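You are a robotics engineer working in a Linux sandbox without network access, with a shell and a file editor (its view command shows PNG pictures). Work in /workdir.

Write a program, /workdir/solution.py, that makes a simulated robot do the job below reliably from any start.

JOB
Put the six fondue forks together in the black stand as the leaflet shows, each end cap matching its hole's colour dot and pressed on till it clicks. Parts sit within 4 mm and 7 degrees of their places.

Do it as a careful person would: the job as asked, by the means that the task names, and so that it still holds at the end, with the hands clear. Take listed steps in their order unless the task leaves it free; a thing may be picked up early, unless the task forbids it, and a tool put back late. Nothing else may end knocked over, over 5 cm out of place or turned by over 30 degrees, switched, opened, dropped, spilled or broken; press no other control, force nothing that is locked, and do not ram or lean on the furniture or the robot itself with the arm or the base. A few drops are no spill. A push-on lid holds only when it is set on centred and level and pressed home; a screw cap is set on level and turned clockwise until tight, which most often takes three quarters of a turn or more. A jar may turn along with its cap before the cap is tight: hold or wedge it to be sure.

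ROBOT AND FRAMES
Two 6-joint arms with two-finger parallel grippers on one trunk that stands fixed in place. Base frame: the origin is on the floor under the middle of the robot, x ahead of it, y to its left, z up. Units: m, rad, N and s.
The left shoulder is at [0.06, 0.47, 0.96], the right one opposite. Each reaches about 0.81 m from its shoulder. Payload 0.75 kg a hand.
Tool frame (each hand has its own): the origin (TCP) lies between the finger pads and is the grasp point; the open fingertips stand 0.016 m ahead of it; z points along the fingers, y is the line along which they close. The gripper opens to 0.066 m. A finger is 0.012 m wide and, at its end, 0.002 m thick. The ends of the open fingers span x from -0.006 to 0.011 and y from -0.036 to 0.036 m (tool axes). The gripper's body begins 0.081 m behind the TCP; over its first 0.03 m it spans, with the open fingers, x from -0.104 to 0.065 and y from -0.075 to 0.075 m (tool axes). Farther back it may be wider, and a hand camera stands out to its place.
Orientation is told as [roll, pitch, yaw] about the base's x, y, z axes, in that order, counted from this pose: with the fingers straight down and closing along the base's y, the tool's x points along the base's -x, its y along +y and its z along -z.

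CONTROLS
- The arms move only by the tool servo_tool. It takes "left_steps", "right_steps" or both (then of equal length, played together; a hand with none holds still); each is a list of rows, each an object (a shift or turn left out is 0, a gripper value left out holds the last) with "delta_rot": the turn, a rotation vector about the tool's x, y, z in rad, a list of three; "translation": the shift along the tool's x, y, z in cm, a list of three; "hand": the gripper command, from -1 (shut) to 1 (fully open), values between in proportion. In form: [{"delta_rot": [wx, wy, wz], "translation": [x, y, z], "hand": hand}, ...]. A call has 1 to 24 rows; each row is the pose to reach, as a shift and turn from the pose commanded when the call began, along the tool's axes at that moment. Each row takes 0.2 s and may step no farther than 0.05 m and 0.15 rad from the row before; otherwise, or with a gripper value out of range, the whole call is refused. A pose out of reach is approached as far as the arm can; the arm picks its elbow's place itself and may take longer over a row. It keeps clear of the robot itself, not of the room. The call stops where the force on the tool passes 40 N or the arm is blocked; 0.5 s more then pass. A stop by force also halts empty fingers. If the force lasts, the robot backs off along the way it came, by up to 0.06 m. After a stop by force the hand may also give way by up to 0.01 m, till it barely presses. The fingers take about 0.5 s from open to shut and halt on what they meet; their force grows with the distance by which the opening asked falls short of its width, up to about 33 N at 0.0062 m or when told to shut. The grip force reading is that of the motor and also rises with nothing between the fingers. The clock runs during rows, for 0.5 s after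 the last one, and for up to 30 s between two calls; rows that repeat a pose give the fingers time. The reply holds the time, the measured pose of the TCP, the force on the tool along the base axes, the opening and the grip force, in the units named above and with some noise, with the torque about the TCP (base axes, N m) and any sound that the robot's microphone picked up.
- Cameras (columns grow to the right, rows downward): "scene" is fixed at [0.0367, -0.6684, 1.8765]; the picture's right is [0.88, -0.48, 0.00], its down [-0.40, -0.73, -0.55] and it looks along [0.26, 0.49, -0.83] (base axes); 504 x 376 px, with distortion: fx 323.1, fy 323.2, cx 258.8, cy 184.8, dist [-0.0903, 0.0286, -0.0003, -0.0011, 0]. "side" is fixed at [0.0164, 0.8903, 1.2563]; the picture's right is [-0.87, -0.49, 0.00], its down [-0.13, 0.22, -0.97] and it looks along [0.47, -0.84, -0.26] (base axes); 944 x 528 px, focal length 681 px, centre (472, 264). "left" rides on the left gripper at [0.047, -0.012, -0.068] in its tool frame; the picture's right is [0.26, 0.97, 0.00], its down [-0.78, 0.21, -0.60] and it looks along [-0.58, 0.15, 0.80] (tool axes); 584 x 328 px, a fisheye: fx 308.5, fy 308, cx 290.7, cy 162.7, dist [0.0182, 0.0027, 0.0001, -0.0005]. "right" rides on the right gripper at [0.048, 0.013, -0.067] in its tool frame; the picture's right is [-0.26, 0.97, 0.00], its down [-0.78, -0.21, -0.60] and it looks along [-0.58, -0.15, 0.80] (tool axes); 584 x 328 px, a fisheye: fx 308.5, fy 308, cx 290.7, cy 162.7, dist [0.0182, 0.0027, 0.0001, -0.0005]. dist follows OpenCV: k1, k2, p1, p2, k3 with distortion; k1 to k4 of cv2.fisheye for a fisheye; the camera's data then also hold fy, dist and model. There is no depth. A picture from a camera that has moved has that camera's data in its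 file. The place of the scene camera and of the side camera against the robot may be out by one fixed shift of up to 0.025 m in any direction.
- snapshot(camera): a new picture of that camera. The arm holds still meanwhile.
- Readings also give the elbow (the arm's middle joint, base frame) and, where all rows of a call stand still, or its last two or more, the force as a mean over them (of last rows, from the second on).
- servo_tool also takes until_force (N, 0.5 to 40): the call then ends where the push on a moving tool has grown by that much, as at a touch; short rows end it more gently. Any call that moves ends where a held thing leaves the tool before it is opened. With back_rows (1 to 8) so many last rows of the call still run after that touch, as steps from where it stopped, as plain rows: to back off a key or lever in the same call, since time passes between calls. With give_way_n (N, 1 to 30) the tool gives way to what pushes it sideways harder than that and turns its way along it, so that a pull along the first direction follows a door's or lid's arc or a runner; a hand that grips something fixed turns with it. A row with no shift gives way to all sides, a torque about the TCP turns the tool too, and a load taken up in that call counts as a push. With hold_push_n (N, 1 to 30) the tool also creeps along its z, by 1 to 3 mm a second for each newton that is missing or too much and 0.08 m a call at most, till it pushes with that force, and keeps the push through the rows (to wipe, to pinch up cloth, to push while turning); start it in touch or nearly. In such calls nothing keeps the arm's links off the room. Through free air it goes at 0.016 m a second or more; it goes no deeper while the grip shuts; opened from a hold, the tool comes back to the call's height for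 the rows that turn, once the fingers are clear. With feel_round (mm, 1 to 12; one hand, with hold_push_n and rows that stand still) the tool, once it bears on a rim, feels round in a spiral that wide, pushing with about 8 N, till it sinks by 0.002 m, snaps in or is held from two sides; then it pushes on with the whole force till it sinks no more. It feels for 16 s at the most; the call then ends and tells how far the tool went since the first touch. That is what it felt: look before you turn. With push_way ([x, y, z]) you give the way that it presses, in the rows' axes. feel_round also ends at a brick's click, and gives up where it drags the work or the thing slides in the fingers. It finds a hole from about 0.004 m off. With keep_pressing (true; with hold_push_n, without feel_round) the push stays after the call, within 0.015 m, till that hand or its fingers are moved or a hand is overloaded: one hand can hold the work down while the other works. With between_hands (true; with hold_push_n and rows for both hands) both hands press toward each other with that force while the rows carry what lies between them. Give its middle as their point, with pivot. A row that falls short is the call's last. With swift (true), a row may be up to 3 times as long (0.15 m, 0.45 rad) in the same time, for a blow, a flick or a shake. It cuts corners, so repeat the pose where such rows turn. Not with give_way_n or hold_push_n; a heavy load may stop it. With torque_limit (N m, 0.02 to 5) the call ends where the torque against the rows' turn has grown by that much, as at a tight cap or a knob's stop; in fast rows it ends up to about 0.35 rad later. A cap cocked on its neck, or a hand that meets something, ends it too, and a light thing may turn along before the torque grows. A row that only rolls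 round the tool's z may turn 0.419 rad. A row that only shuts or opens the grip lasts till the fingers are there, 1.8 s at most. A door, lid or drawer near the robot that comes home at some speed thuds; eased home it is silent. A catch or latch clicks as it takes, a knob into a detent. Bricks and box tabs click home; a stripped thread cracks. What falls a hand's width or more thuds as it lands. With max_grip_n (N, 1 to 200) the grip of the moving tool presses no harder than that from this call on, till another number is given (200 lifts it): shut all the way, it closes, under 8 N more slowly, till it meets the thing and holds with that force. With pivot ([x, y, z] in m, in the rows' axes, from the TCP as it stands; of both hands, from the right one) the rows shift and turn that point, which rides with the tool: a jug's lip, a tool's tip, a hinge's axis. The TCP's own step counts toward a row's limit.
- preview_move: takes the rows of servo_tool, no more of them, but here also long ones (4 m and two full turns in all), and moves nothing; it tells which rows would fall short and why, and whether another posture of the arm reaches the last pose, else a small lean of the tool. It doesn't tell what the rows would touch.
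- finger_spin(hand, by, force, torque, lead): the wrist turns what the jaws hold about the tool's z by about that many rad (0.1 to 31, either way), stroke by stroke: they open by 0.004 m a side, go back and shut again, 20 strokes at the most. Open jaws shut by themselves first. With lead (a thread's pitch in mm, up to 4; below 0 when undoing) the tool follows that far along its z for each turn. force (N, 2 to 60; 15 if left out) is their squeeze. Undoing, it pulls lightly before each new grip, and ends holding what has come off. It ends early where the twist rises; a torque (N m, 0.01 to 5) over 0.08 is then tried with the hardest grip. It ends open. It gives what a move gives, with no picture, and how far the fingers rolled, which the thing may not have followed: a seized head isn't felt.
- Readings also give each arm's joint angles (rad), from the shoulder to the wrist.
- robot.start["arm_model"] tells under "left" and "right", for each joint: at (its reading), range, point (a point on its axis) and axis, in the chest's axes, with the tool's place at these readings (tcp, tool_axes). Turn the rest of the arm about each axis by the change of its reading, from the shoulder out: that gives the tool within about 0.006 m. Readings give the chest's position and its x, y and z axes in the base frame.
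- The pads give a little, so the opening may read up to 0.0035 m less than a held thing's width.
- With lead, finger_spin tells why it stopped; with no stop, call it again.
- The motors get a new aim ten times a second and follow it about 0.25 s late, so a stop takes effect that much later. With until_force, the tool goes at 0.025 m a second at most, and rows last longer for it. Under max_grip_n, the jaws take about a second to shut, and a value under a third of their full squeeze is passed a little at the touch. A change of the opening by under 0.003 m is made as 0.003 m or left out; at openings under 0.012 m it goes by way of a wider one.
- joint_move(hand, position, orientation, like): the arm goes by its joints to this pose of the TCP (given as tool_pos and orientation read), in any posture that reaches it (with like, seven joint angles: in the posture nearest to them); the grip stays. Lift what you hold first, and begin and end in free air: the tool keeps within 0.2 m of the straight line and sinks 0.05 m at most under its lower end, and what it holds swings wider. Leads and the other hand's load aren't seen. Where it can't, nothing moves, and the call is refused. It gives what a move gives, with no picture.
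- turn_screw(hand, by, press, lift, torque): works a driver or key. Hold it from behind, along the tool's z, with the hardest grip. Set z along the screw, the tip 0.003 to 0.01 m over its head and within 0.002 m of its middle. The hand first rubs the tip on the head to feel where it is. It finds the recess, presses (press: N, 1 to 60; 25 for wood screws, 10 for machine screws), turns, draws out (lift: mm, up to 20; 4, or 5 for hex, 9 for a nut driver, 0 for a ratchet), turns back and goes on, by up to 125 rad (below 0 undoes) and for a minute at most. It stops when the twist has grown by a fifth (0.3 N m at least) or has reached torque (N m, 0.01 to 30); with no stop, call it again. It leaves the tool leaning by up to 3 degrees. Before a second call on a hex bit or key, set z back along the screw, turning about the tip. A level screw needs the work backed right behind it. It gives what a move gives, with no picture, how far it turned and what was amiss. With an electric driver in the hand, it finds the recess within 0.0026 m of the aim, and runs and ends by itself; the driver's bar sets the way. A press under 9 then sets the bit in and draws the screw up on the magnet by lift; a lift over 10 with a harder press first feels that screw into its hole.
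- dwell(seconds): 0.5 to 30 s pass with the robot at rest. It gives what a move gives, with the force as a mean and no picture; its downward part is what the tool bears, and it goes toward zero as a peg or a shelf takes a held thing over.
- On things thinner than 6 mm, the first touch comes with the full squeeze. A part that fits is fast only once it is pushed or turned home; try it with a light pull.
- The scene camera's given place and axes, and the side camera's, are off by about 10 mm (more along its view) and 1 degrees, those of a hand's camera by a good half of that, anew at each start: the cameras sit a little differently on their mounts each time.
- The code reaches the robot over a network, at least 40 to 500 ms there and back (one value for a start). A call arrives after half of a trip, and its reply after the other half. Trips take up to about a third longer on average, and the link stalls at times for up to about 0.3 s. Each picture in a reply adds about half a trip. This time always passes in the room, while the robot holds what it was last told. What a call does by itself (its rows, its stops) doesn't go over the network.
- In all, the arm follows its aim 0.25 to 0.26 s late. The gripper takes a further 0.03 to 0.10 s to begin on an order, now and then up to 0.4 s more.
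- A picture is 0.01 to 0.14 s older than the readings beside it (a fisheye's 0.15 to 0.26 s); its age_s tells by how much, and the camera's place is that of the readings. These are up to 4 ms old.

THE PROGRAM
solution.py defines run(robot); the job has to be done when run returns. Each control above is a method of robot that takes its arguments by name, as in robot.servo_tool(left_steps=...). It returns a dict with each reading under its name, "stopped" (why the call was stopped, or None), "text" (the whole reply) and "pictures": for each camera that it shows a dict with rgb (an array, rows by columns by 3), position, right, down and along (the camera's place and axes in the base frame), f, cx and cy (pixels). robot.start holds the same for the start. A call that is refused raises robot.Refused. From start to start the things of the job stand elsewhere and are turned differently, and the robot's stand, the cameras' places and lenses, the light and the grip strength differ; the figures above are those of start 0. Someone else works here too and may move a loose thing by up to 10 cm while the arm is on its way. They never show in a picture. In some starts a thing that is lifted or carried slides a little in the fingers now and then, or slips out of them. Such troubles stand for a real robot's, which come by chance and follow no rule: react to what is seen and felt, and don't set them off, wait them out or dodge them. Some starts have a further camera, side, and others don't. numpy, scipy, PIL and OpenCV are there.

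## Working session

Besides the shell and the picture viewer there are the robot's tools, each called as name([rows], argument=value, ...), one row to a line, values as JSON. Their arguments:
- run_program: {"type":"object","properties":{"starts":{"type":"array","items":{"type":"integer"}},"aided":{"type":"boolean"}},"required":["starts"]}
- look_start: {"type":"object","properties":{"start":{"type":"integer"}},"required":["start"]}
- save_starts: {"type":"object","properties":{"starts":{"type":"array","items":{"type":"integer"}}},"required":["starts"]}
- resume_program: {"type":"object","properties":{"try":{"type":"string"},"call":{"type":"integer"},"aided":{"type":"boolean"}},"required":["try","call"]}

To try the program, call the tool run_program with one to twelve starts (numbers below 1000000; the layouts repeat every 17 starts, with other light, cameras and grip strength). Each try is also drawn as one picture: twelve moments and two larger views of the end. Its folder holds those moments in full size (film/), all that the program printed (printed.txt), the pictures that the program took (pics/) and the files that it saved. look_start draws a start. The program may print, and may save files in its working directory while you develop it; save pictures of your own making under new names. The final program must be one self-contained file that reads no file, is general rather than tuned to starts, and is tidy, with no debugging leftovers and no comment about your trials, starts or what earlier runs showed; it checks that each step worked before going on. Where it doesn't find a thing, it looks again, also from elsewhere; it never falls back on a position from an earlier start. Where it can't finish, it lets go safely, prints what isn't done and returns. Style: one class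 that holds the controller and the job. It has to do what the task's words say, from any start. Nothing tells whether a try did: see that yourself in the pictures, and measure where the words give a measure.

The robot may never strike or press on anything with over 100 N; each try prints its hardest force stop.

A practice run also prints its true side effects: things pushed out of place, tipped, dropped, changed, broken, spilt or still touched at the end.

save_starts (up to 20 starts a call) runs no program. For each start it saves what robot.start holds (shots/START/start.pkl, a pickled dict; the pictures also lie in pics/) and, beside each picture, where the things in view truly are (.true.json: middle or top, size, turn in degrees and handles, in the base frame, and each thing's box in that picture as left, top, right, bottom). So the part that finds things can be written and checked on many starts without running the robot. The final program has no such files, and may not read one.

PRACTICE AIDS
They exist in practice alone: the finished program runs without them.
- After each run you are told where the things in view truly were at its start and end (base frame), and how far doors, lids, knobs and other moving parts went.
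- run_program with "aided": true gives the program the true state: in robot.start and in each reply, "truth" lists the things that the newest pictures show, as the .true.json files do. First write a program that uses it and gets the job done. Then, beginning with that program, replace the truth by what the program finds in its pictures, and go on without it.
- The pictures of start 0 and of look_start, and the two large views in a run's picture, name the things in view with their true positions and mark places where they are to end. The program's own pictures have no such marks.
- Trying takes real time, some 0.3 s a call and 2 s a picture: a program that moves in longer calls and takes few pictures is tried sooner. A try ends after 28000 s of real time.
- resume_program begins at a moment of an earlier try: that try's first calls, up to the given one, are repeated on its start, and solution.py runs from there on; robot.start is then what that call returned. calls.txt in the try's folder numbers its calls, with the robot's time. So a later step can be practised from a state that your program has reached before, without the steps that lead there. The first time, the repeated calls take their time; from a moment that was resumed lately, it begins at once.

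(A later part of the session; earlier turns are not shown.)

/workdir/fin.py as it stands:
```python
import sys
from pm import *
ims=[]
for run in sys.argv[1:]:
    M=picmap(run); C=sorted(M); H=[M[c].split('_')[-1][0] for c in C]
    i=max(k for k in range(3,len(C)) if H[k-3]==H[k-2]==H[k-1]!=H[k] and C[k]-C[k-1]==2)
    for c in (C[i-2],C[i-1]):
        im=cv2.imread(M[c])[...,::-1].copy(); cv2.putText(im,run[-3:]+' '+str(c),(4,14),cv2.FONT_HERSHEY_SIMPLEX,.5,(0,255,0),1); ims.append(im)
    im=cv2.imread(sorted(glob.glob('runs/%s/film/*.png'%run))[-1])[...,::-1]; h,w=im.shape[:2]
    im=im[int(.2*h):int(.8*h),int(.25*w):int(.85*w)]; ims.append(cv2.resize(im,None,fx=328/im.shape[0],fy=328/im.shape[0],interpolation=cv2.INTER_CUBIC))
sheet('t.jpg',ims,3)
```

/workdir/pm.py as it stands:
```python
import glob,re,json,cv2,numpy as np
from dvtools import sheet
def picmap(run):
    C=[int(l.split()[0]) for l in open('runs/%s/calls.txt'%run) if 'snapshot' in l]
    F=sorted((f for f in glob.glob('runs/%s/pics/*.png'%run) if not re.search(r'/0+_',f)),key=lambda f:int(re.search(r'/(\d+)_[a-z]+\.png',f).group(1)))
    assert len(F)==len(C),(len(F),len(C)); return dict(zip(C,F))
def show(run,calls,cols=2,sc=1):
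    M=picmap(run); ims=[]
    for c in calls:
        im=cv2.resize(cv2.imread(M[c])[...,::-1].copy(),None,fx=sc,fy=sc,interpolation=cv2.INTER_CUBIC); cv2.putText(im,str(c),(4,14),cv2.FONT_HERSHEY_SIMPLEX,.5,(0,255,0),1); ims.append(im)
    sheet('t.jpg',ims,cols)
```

View /workdir/t.jpg

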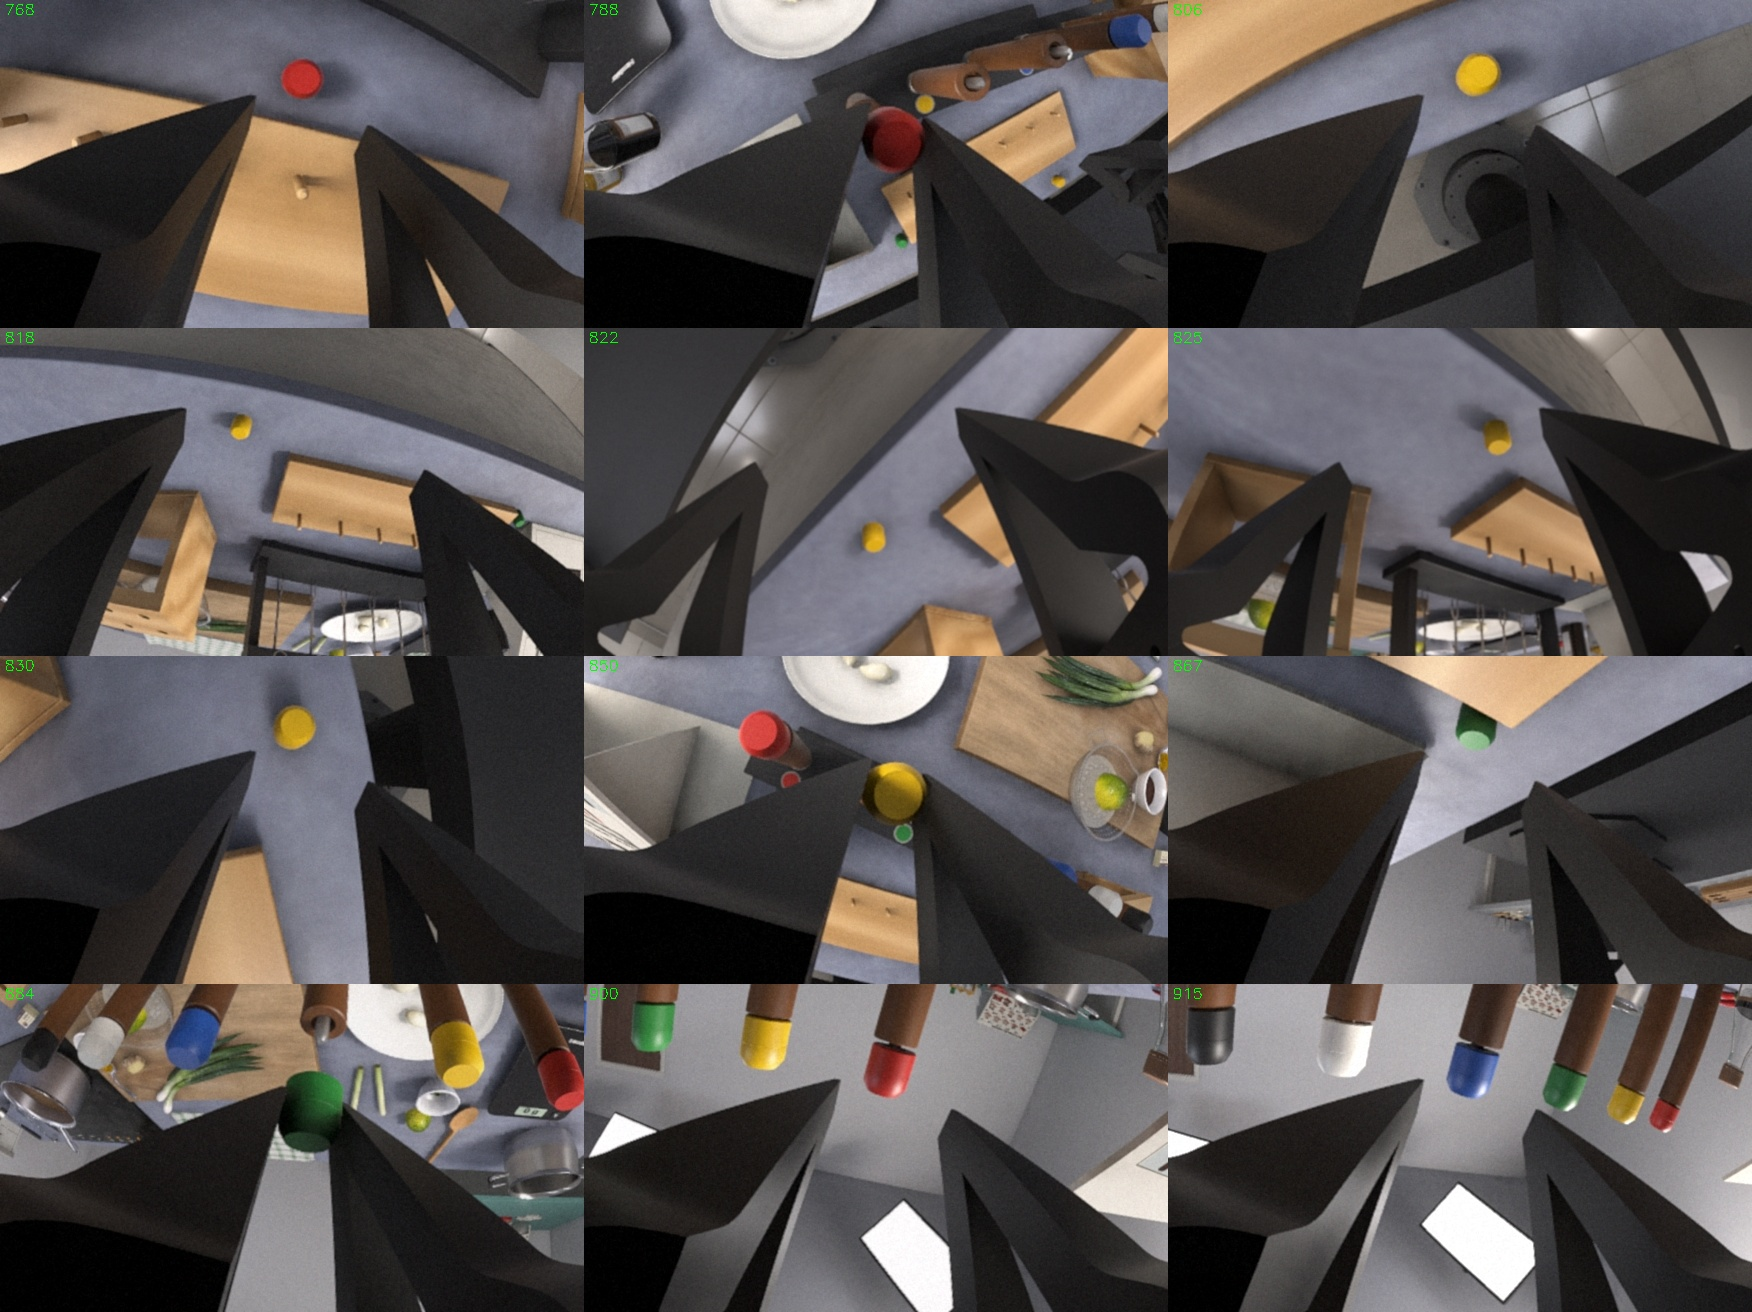

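run_program(starts=[163,164,165,166,167])

```text
start 163: the program ran to its end; ended at 1834 s after 805 calls; force stops 0; side effects: none; picture: runs/049_start163/film.png
truly, at the start (base frame, m): fork stand middle [0.505, 0.04, 0.97], turned -90.0 degrees; fork stem middle [0.39, -0.171, 1.023], turned -63.0 degrees; fork handle middle [0.397, 0.165, 0.953], turned -90.0 degrees; fork stem middle [0.428, -0.152, 1.023], turned -63.0 degrees; fork handle middle [0.397, 0.123, 0.953], turned -90.0 degrees; fork stem middle [0.408, -0.207, 1.023], turned -63.0 degrees; fork handle middle [0.397, 0.081, 0.953], turned -90.0 degrees; fork stem middle [0.446, -0.188, 1.023], turned -63.0 degrees; fork handle middle [0.397, 0.039, 0.953], turned -90.0 degrees; fork stem middle [0.426, -0.243, 1.023], turned -63.0 degrees; fork handle middle [0.397, -0.003, 0.953], turned -90.0 degrees; fork stem middle [0.464, -0.224, 1.023], turned -63.0 degrees; fork handle middle [0.397, -0.045, 0.953], turned -90.0 degrees; end cap middle [0.351, 0.039, 0.92], turned -90.0 degrees; end cap middle [0.306, -0.08, 0.908], turned -123.0 degrees; end cap middle [0.294, 0.19, 0.908], turned 94.0 degrees
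truly, at the end (base frame, m): fork stand middle [0.505, 0.04, 0.97], turned -90.0 degrees; fork stem middle [0.505, 0.019, 1.033], turned -16.0 degrees; fork handle middle [0.505, 0.019, 1.093], turned -84.0 degrees; fork stem middle [0.505, 0.145, 1.033], turned -27.0 degrees; fork handle middle [0.506, 0.061, 1.093], turned -80.0 degrees; fork stem middle [0.505, -0.023, 1.033], turned -60.0 degrees; fork handle middle [0.505, 0.103, 1.093], turned -78.0 degrees; fork stem middle [0.505, 0.103, 1.033], turned -42.0 degrees; fork handle middle [0.506, 0.145, 1.093], turned -55.0 degrees; fork stem middle [0.505, -0.065, 1.033], turned -75.0 degrees; fork handle middle [0.505, -0.065, 1.093], turned -61.0 degrees; fork stem middle [0.505, 0.061, 1.033], turned -111.0 degrees; fork handle middle [0.506, -0.023, 1.093], turned -64.0 degrees; end cap middle [0.505, 0.145, 1.143], turned -138.0 degrees; end cap middle [0.505, 0.103, 1.143], turned -118.0 degrees; end cap middle [0.505, 0.061, 1.143], turned 10.0 degrees
All six forks are together and every cap has clicked.

start 164: the program ran to its end; ended at 2062 s after 1016 calls; force stops 0; side effects: none; picture: runs/049_start164/film.png
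truly, at the start (base frame, m): fork stand middle [0.557, 0.166, 0.97], turned -91.0 degrees; fork stem middle [0.451, -0.101, 1.023], turned -99.0 degrees; fork handle middle [0.427, 0.267, 0.953], turned -90.0 degrees; fork stem middle [0.492, -0.107, 1.023], turned -99.0 degrees; fork handle middle [0.428, 0.225, 0.953], turned -90.0 degrees; fork stem middle [0.444, -0.14, 1.023], turned -99.0 degrees; fork handle middle [0.428, 0.183, 0.953], turned -90.0 degrees; fork stem middle [0.486, -0.147, 1.023], turned -99.0 degrees; fork handle middle [0.428, 0.141, 0.953], turned -90.0 degrees; fork stem middle [0.438, -0.18, 1.023], turned -99.0 degrees; fork handle middle [0.428, 0.099, 0.953], turned -90.0 degrees; fork stem middle [0.48, -0.186, 1.023], turned -99.0 degrees; fork handle middle [0.429, 0.057, 0.953], turned -90.0 degrees; end cap middle [0.382, 0.141, 0.92], turned -90.0 degrees; end cap middle [0.428, 0.009, 0.908], turned 70.0 degrees; end cap middle [0.364, 0.35, 0.908], turned 64.0 degrees
truly, at the end (base frame, m): fork stand middle [0.557, 0.166, 0.97], turned -91.0 degrees; fork stem middle [0.556, 0.103, 1.033], turned -48.0 degrees; fork handle middle [0.554, 0.06, 1.093], turned -47.0 degrees; fork stem middle [0.557, 0.145, 1.033], turned -47.0 degrees; fork handle middle [0.557, 0.103, 1.093], turned -39.0 degrees; fork stem middle [0.559, 0.271, 1.033], turned -2.0 degrees; fork handle middle [0.557, 0.145, 1.093], turned -35.0 degrees; fork stem middle [0.555, 0.061, 1.033], turned -60.0 degrees; fork handle middle [0.557, 0.187, 1.093], turned -32.0 degrees; fork stem middle [0.557, 0.187, 1.033], turned -23.0 degrees; fork handle middle [0.559, 0.23, 1.093], turned -13.0 degrees; fork stem middle [0.558, 0.229, 1.033], turned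 -45.0 degrees; fork handle middle [0.559, 0.271, 1.093], turned -19.0 degrees; end cap middle [0.559, 0.271, 1.143], turned -134.0 degrees; end cap middle [0.558, 0.229, 1.143], turned 49.0 degrees; end cap middle [0.557, 0.187, 1.143], turned 110.0 degrees
Trying again: a cap is not in the hand.
All six forks are together and every cap has clicked.

start 165: the program ran to its end; ended at 1851 s after 870 calls; force stops 0; side effects: none; picture: runs/049_start165/film.png
truly, at the start (base frame, m): fork stand middle [0.505, 0.116, 0.97], turned -85.0 degrees; fork stem middle [0.355, -0.157, 1.023], turned -70.0 degrees; fork handle middle [0.416, 0.193, 0.953], turned -91.0 degrees; fork stem middle [0.394, -0.143, 1.023], turned -70.0 degrees; fork handle middle [0.415, 0.151, 0.953], turned -91.0 degrees; fork stem middle [0.369, -0.195, 1.023], turned -70.0 degrees; fork handle middle [0.414, 0.109, 0.953], turned -91.0 degrees; fork stem middle [0.408, -0.18, 1.023], turned -70.0 degrees; fork handle middle [0.412, 0.067, 0.953], turned -91.0 degrees; fork stem middle [0.382, -0.232, 1.023], turned -70.0 degrees; fork handle middle [0.411, 0.025, 0.953], turned -91.0 degrees; fork stem middle [0.422, -0.218, 1.023], turned -70.0 degrees; fork handle middle [0.41, -0.017, 0.953], turned -91.0 degrees; end cap middle [0.367, 0.068, 0.92], turned -91.0 degrees; end cap middle [0.364, -0.015, 0.92], turned -91.0 degrees; end cap middle [0.309, 0.193, 0.908], turned -175.0 degrees
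truly, at the end (base frame, m): fork stand middle [0.505, 0.116, 0.97], turned -85.0 degrees; fork stem middle [0.511, 0.054, 1.033], turned -1.0 degrees; fork handle middle [0.511, 0.053, 1.093], turned -78.0 degrees; fork stem middle [0.503, 0.137, 1.033], turned -44.0 degrees; fork handle middle [0.507, 0.095, 1.093], turned -78.0 degrees; fork stem middle [0.5, 0.179, 1.033], turned -31.0 degrees; fork handle middle [0.504, 0.137, 1.093], turned -74.0 degrees; fork stem middle [0.495, 0.221, 1.033], turned 7.0 degrees; fork handle middle [0.5, 0.18, 1.093], turned -31.0 degrees; fork stem middle [0.515, 0.012, 1.033], turned -51.0 degrees; fork handle middle [0.496, 0.222, 1.093], turned -44.0 degrees; fork stem middle [0.507, 0.095, 1.033], turned -106.0 degrees; fork handle middle [0.515, 0.012, 1.093], turned -18.0 degrees; end cap middle [0.495, 0.221, 1.143], turned -129.0 degrees; end cap middle [0.5, 0.179, 1.143], turned -100.0 degrees; end cap middle [0.503, 0.137, 1.143], turned 131.0 degrees
All six forks are together and every cap has clicked.

start 166: the program ran to its end; ended at 1822 s after 910 calls; force stops 0; side effects: none; picture: runs/049_start166/film.png
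truly, at the start (base frame, m): fork stand middle [0.505, -0.11, 0.97], turned -90.0 degrees; fork stem middle [0.387, -0.364, 1.023], turned -76.0 degrees; fork handle middle [0.397, 0.015, 0.953], turned -90.0 degrees; fork stem middle [0.428, -0.354, 1.023], turned -76.0 degrees; fork handle middle [0.397, -0.027, 0.953], turned -90.0 degrees; fork stem middle [0.397, -0.403, 1.023], turned -76.0 degrees; fork handle middle [0.397, -0.069, 0.953], turned -90.0 degrees; fork stem middle [0.438, -0.393, 1.023], turned -76.0 degrees; fork handle middle [0.397, -0.111, 0.953], turned -90.0 degrees; fork stem middle [0.407, -0.442, 1.023], turned -76.0 degrees; fork handle middle [0.397, -0.153, 0.953], turned -90.0 degrees; fork stem middle [0.448, -0.432, 1.023], turned -76.0 degrees; fork handle middle [0.397, -0.195, 0.953], turned -90.0 degrees; end cap middle [0.355, -0.146, 0.92], turned -128.0 degrees; end cap middle [0.327, -0.227, 0.907], turned 125.0 degrees; end cap middle [0.323, 0.02, 0.908], turned -66.0 degrees
truly, at the end (base frame, m): fork stand middle [0.505, -0.11, 0.97], turned -90.0 degrees; fork stem middle [0.505, -0.005, 1.033], turned -15.0 degrees; fork handle middle [0.506, -0.214, 1.093], turned -81.0 degrees; fork stem middle [0.505, -0.131, 1.033], turned -32.0 degrees; fork handle middle [0.505, -0.174, 1.093], turned -83.0 degrees; fork stem middle [0.505, -0.047, 1.033], turned -6.0 degrees; fork handle middle [0.506, -0.13, 1.093], turned -91.0 degrees; fork stem middle [0.505, -0.173, 1.033], turned -28.0 degrees; fork handle middle [0.505, -0.088, 1.093], turned -84.0 degrees; fork stem middle [0.505, -0.089, 1.033], turned -21.0 degrees; fork handle middle [0.505, -0.046, 1.093], turned -57.0 degrees; fork stem middle [0.505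, -0.215, 1.033], turned -16.0 degrees; fork handle middle [0.505, -0.005, 1.093], turned -52.0 degrees; end cap middle [0.505, -0.005, 1.143], turned -75.0 degrees; end cap middle [0.505, -0.047, 1.143], turned -94.0 degrees; end cap middle [0.505, -0.089, 1.143], turned 124.0 degrees
All six forks are together and every cap has clicked.

start 167: the program ran to its end; ended at 1920 s after 878 calls; force stops 0; side effects: none; picture: runs/049_start167/film.png
truly, at the start (base frame, m): fork stand middle [0.506, 0.111, 0.97], turned -80.0 degrees; fork stem middle [0.372, -0.146, 1.023], turned -87.0 degrees; fork handle middle [0.405, 0.207, 0.953], turned -90.0 degrees; fork stem middle [0.414, -0.144, 1.023], turned -87.0 degrees; fork handle middle [0.405, 0.165, 0.953], turned -90.0 degrees; fork stem middle [0.374, -0.186, 1.023], turned -87.0 degrees; fork handle middle [0.404, 0.123, 0.953], turned -90.0 degrees; fork stem middle [0.416, -0.184, 1.023], turned -87.0 degrees; fork handle middle [0.404, 0.081, 0.953], turned -90.0 degrees; fork stem middle [0.376, -0.226, 1.023], turned -87.0 degrees; fork handle middle [0.404, 0.039, 0.953], turned -90.0 degrees; fork stem middle [0.418, -0.224, 1.023], turned -87.0 degrees; fork handle middle [0.404, -0.003, 0.953], turned -90.0 degrees; end cap middle [0.358, 0.081, 0.92], turned -90.0 degrees; end cap middle [0.358, -0.003, 0.92], turned -90.0 degrees; end cap middle [0.318, 0.235, 0.908], turned 80.0 degrees
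truly, at the end (base frame, m): fork stand middle [0.506, 0.111, 0.97], turned -80.0 degrees; fork stem middle [0.503, 0.131, 1.033], turned -15.0 degrees; fork handle middle [0.518, 0.049, 1.093], turned -77.0 degrees; fork stem middle [0.496, 0.173, 1.033], turned -40.0 degrees; fork handle middle [0.511, 0.09, 1.093], turned -70.0 degrees; fork stem middle [0.517, 0.049, 1.033], turned -40.0 degrees; fork handle middle [0.503, 0.131, 1.093], turned -70.0 degrees; fork stem middle [0.51, 0.09, 1.033], turned -50.0 degrees; fork handle middle [0.496, 0.172, 1.093], turned -26.0 degrees; fork stem middle [0.524, 0.007, 1.033], turned -57.0 degrees; fork handle middle [0.489, 0.215, 1.093], turned -56.0 degrees; fork stem middle [0.489, 0.215, 1.033], turned -46.0 degrees; fork handle middle [0.525, 0.007, 1.093], turned -55.0 degrees; end cap middle [0.489, 0.215, 1.143], turned -135.0 degrees; end cap middle [0.496, 0.173, 1.143], turned -93.0 degrees; end cap middle [0.503, 0.131, 1.143], turned 131.0 degrees
All six forks are together and every cap has clicked.
```

```bash
cd /workdir && cmp solution.py keep/job_v046.py && cmp solution.py runs/049_start167/solution.py && python3 fin.py 049_start16{3,4,5,6,7}; python3 - <<'EOF'
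from pm import *
M=picmap('049_start164'); C=[c for c in sorted(M) if c>560]
print(' '.join('%d%s'%(c,M[c].split('_')[-1][0]) for c in C))
EOF
grep -n "open(\|pickle\|truth\|imwrite\|imread\|^class \|print(" solution.py; awk 'length>120' solution.py | wc -l
```

```text
575l 580l 592r 595r 598r 600l 611l 617l 626r 629r 632r 634l 650l 656l 666r 669r 672r 674l 690l 695l 706r 709r 712r 714l 726l 731l 734l 737l 740l 745l 760l 769r 772r 775r 777l 799l 810r 814r 817r 819l 840l 852r 856r 859r 861l 877l 890r 893r 896r 898l 914l 926l 929l 932l 936r 940r 947l 956r 959r 962r 964l 982l 991r 994r 997r 999l
643:class ForkJob:
1788:                print(f"Trying again: {trouble}.")
1800:            print(f"The hands are not clear: {trouble}.")
1806:            print("All six forks are together and every cap has clicked.")
1808:            print(f"Not finished: {trouble}.")
1812:                    print(f"Fork {number} lacks its {', '.join(lacking)}.")
0
```

View /workdir/t.jpg

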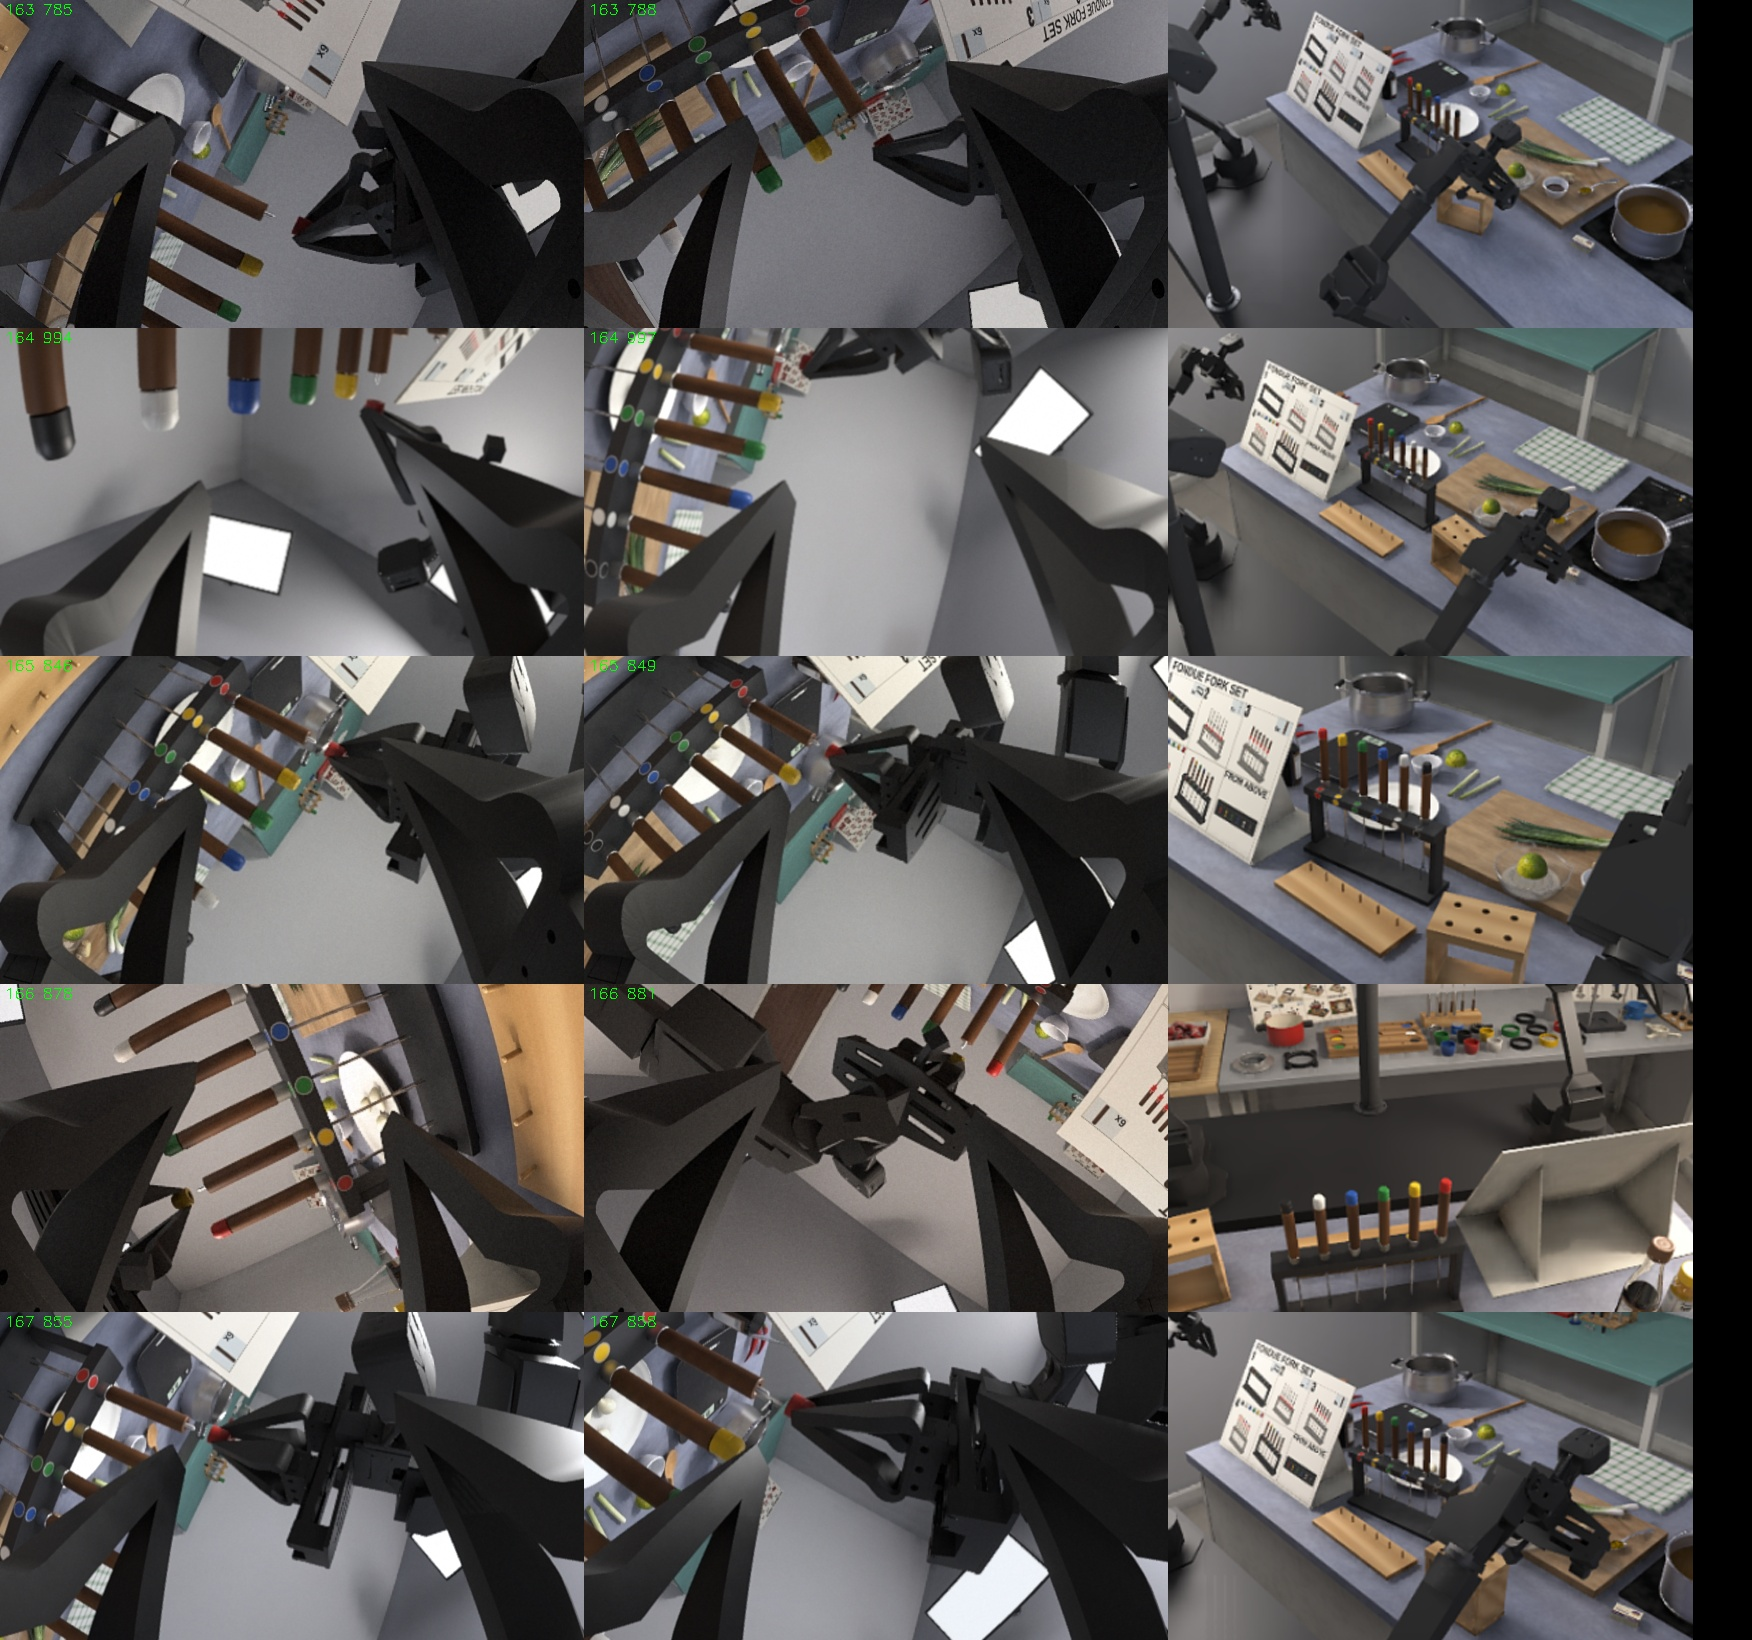

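```bash
cd /workdir && python3 - <<'EOF'
from pm import *
show('049_start164',[914,926,929,932,936,940,947,964,982],3)
EOF
sed -n 914,926p runs/049_start164/calls.txt; echo; sed -n 806,818p runs/048_start161/calls.txt
```

```text
914 1858.4 s snapshot
915 1861.2 s servo_tool
916 1862.1 s joint_move
917 1862.9 s joint_move
918 1863.8 s joint_move
919 1865.4 s servo_tool
920 1866.5 s servo_tool
921 1868.1 s servo_tool
922 1871.0 s servo_tool
923 1873.9 s servo_tool
924 1875.5 s servo_tool
925 1877.2 s dwell
926 1877.3 s snapshot

806 1923.1 s snapshot
807 1926.2 s servo_tool
808 1927.3 s joint_move
809 1928.4 s joint_move
810 1930.3 s servo_tool
811 1931.7 s servo_tool
812 1933.5 s servo_tool
813 1936.5 s servo_tool
814 1942.2 s servo_tool
815 1944.7 s servo_tool
816 1946.6 s servo_tool
817 1948.4 s dwell
818 1948.8 s snapshot
```

View /workdir/t.jpg

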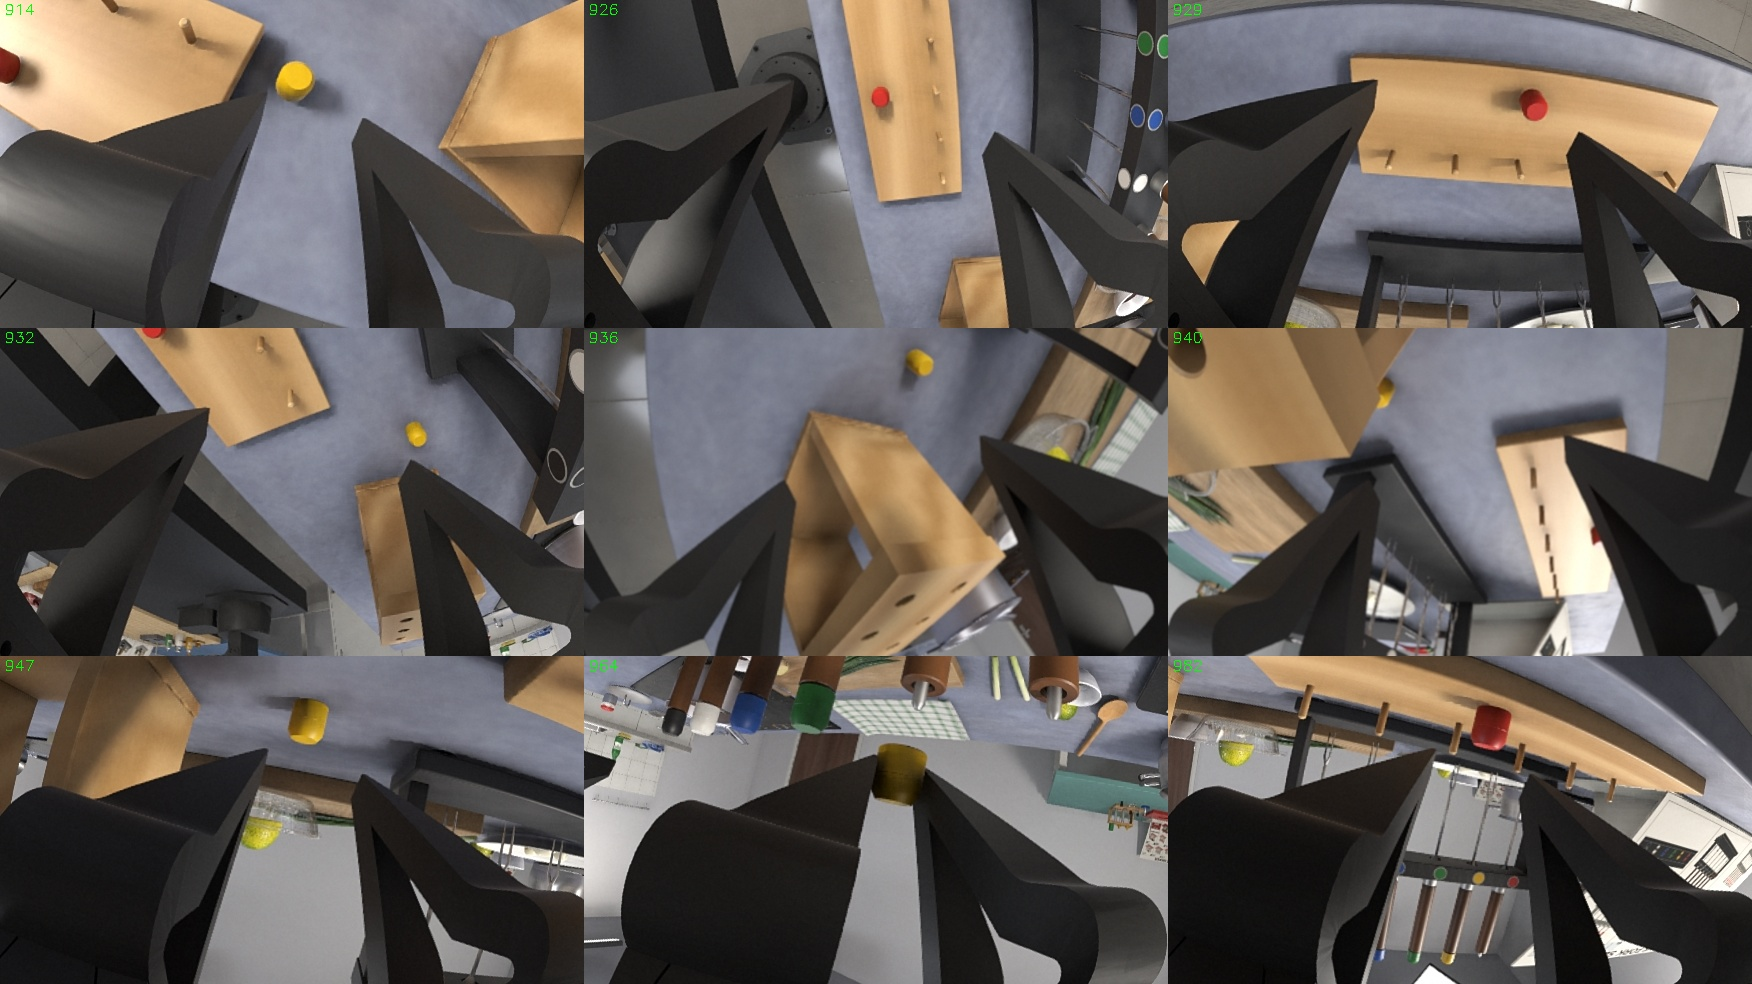

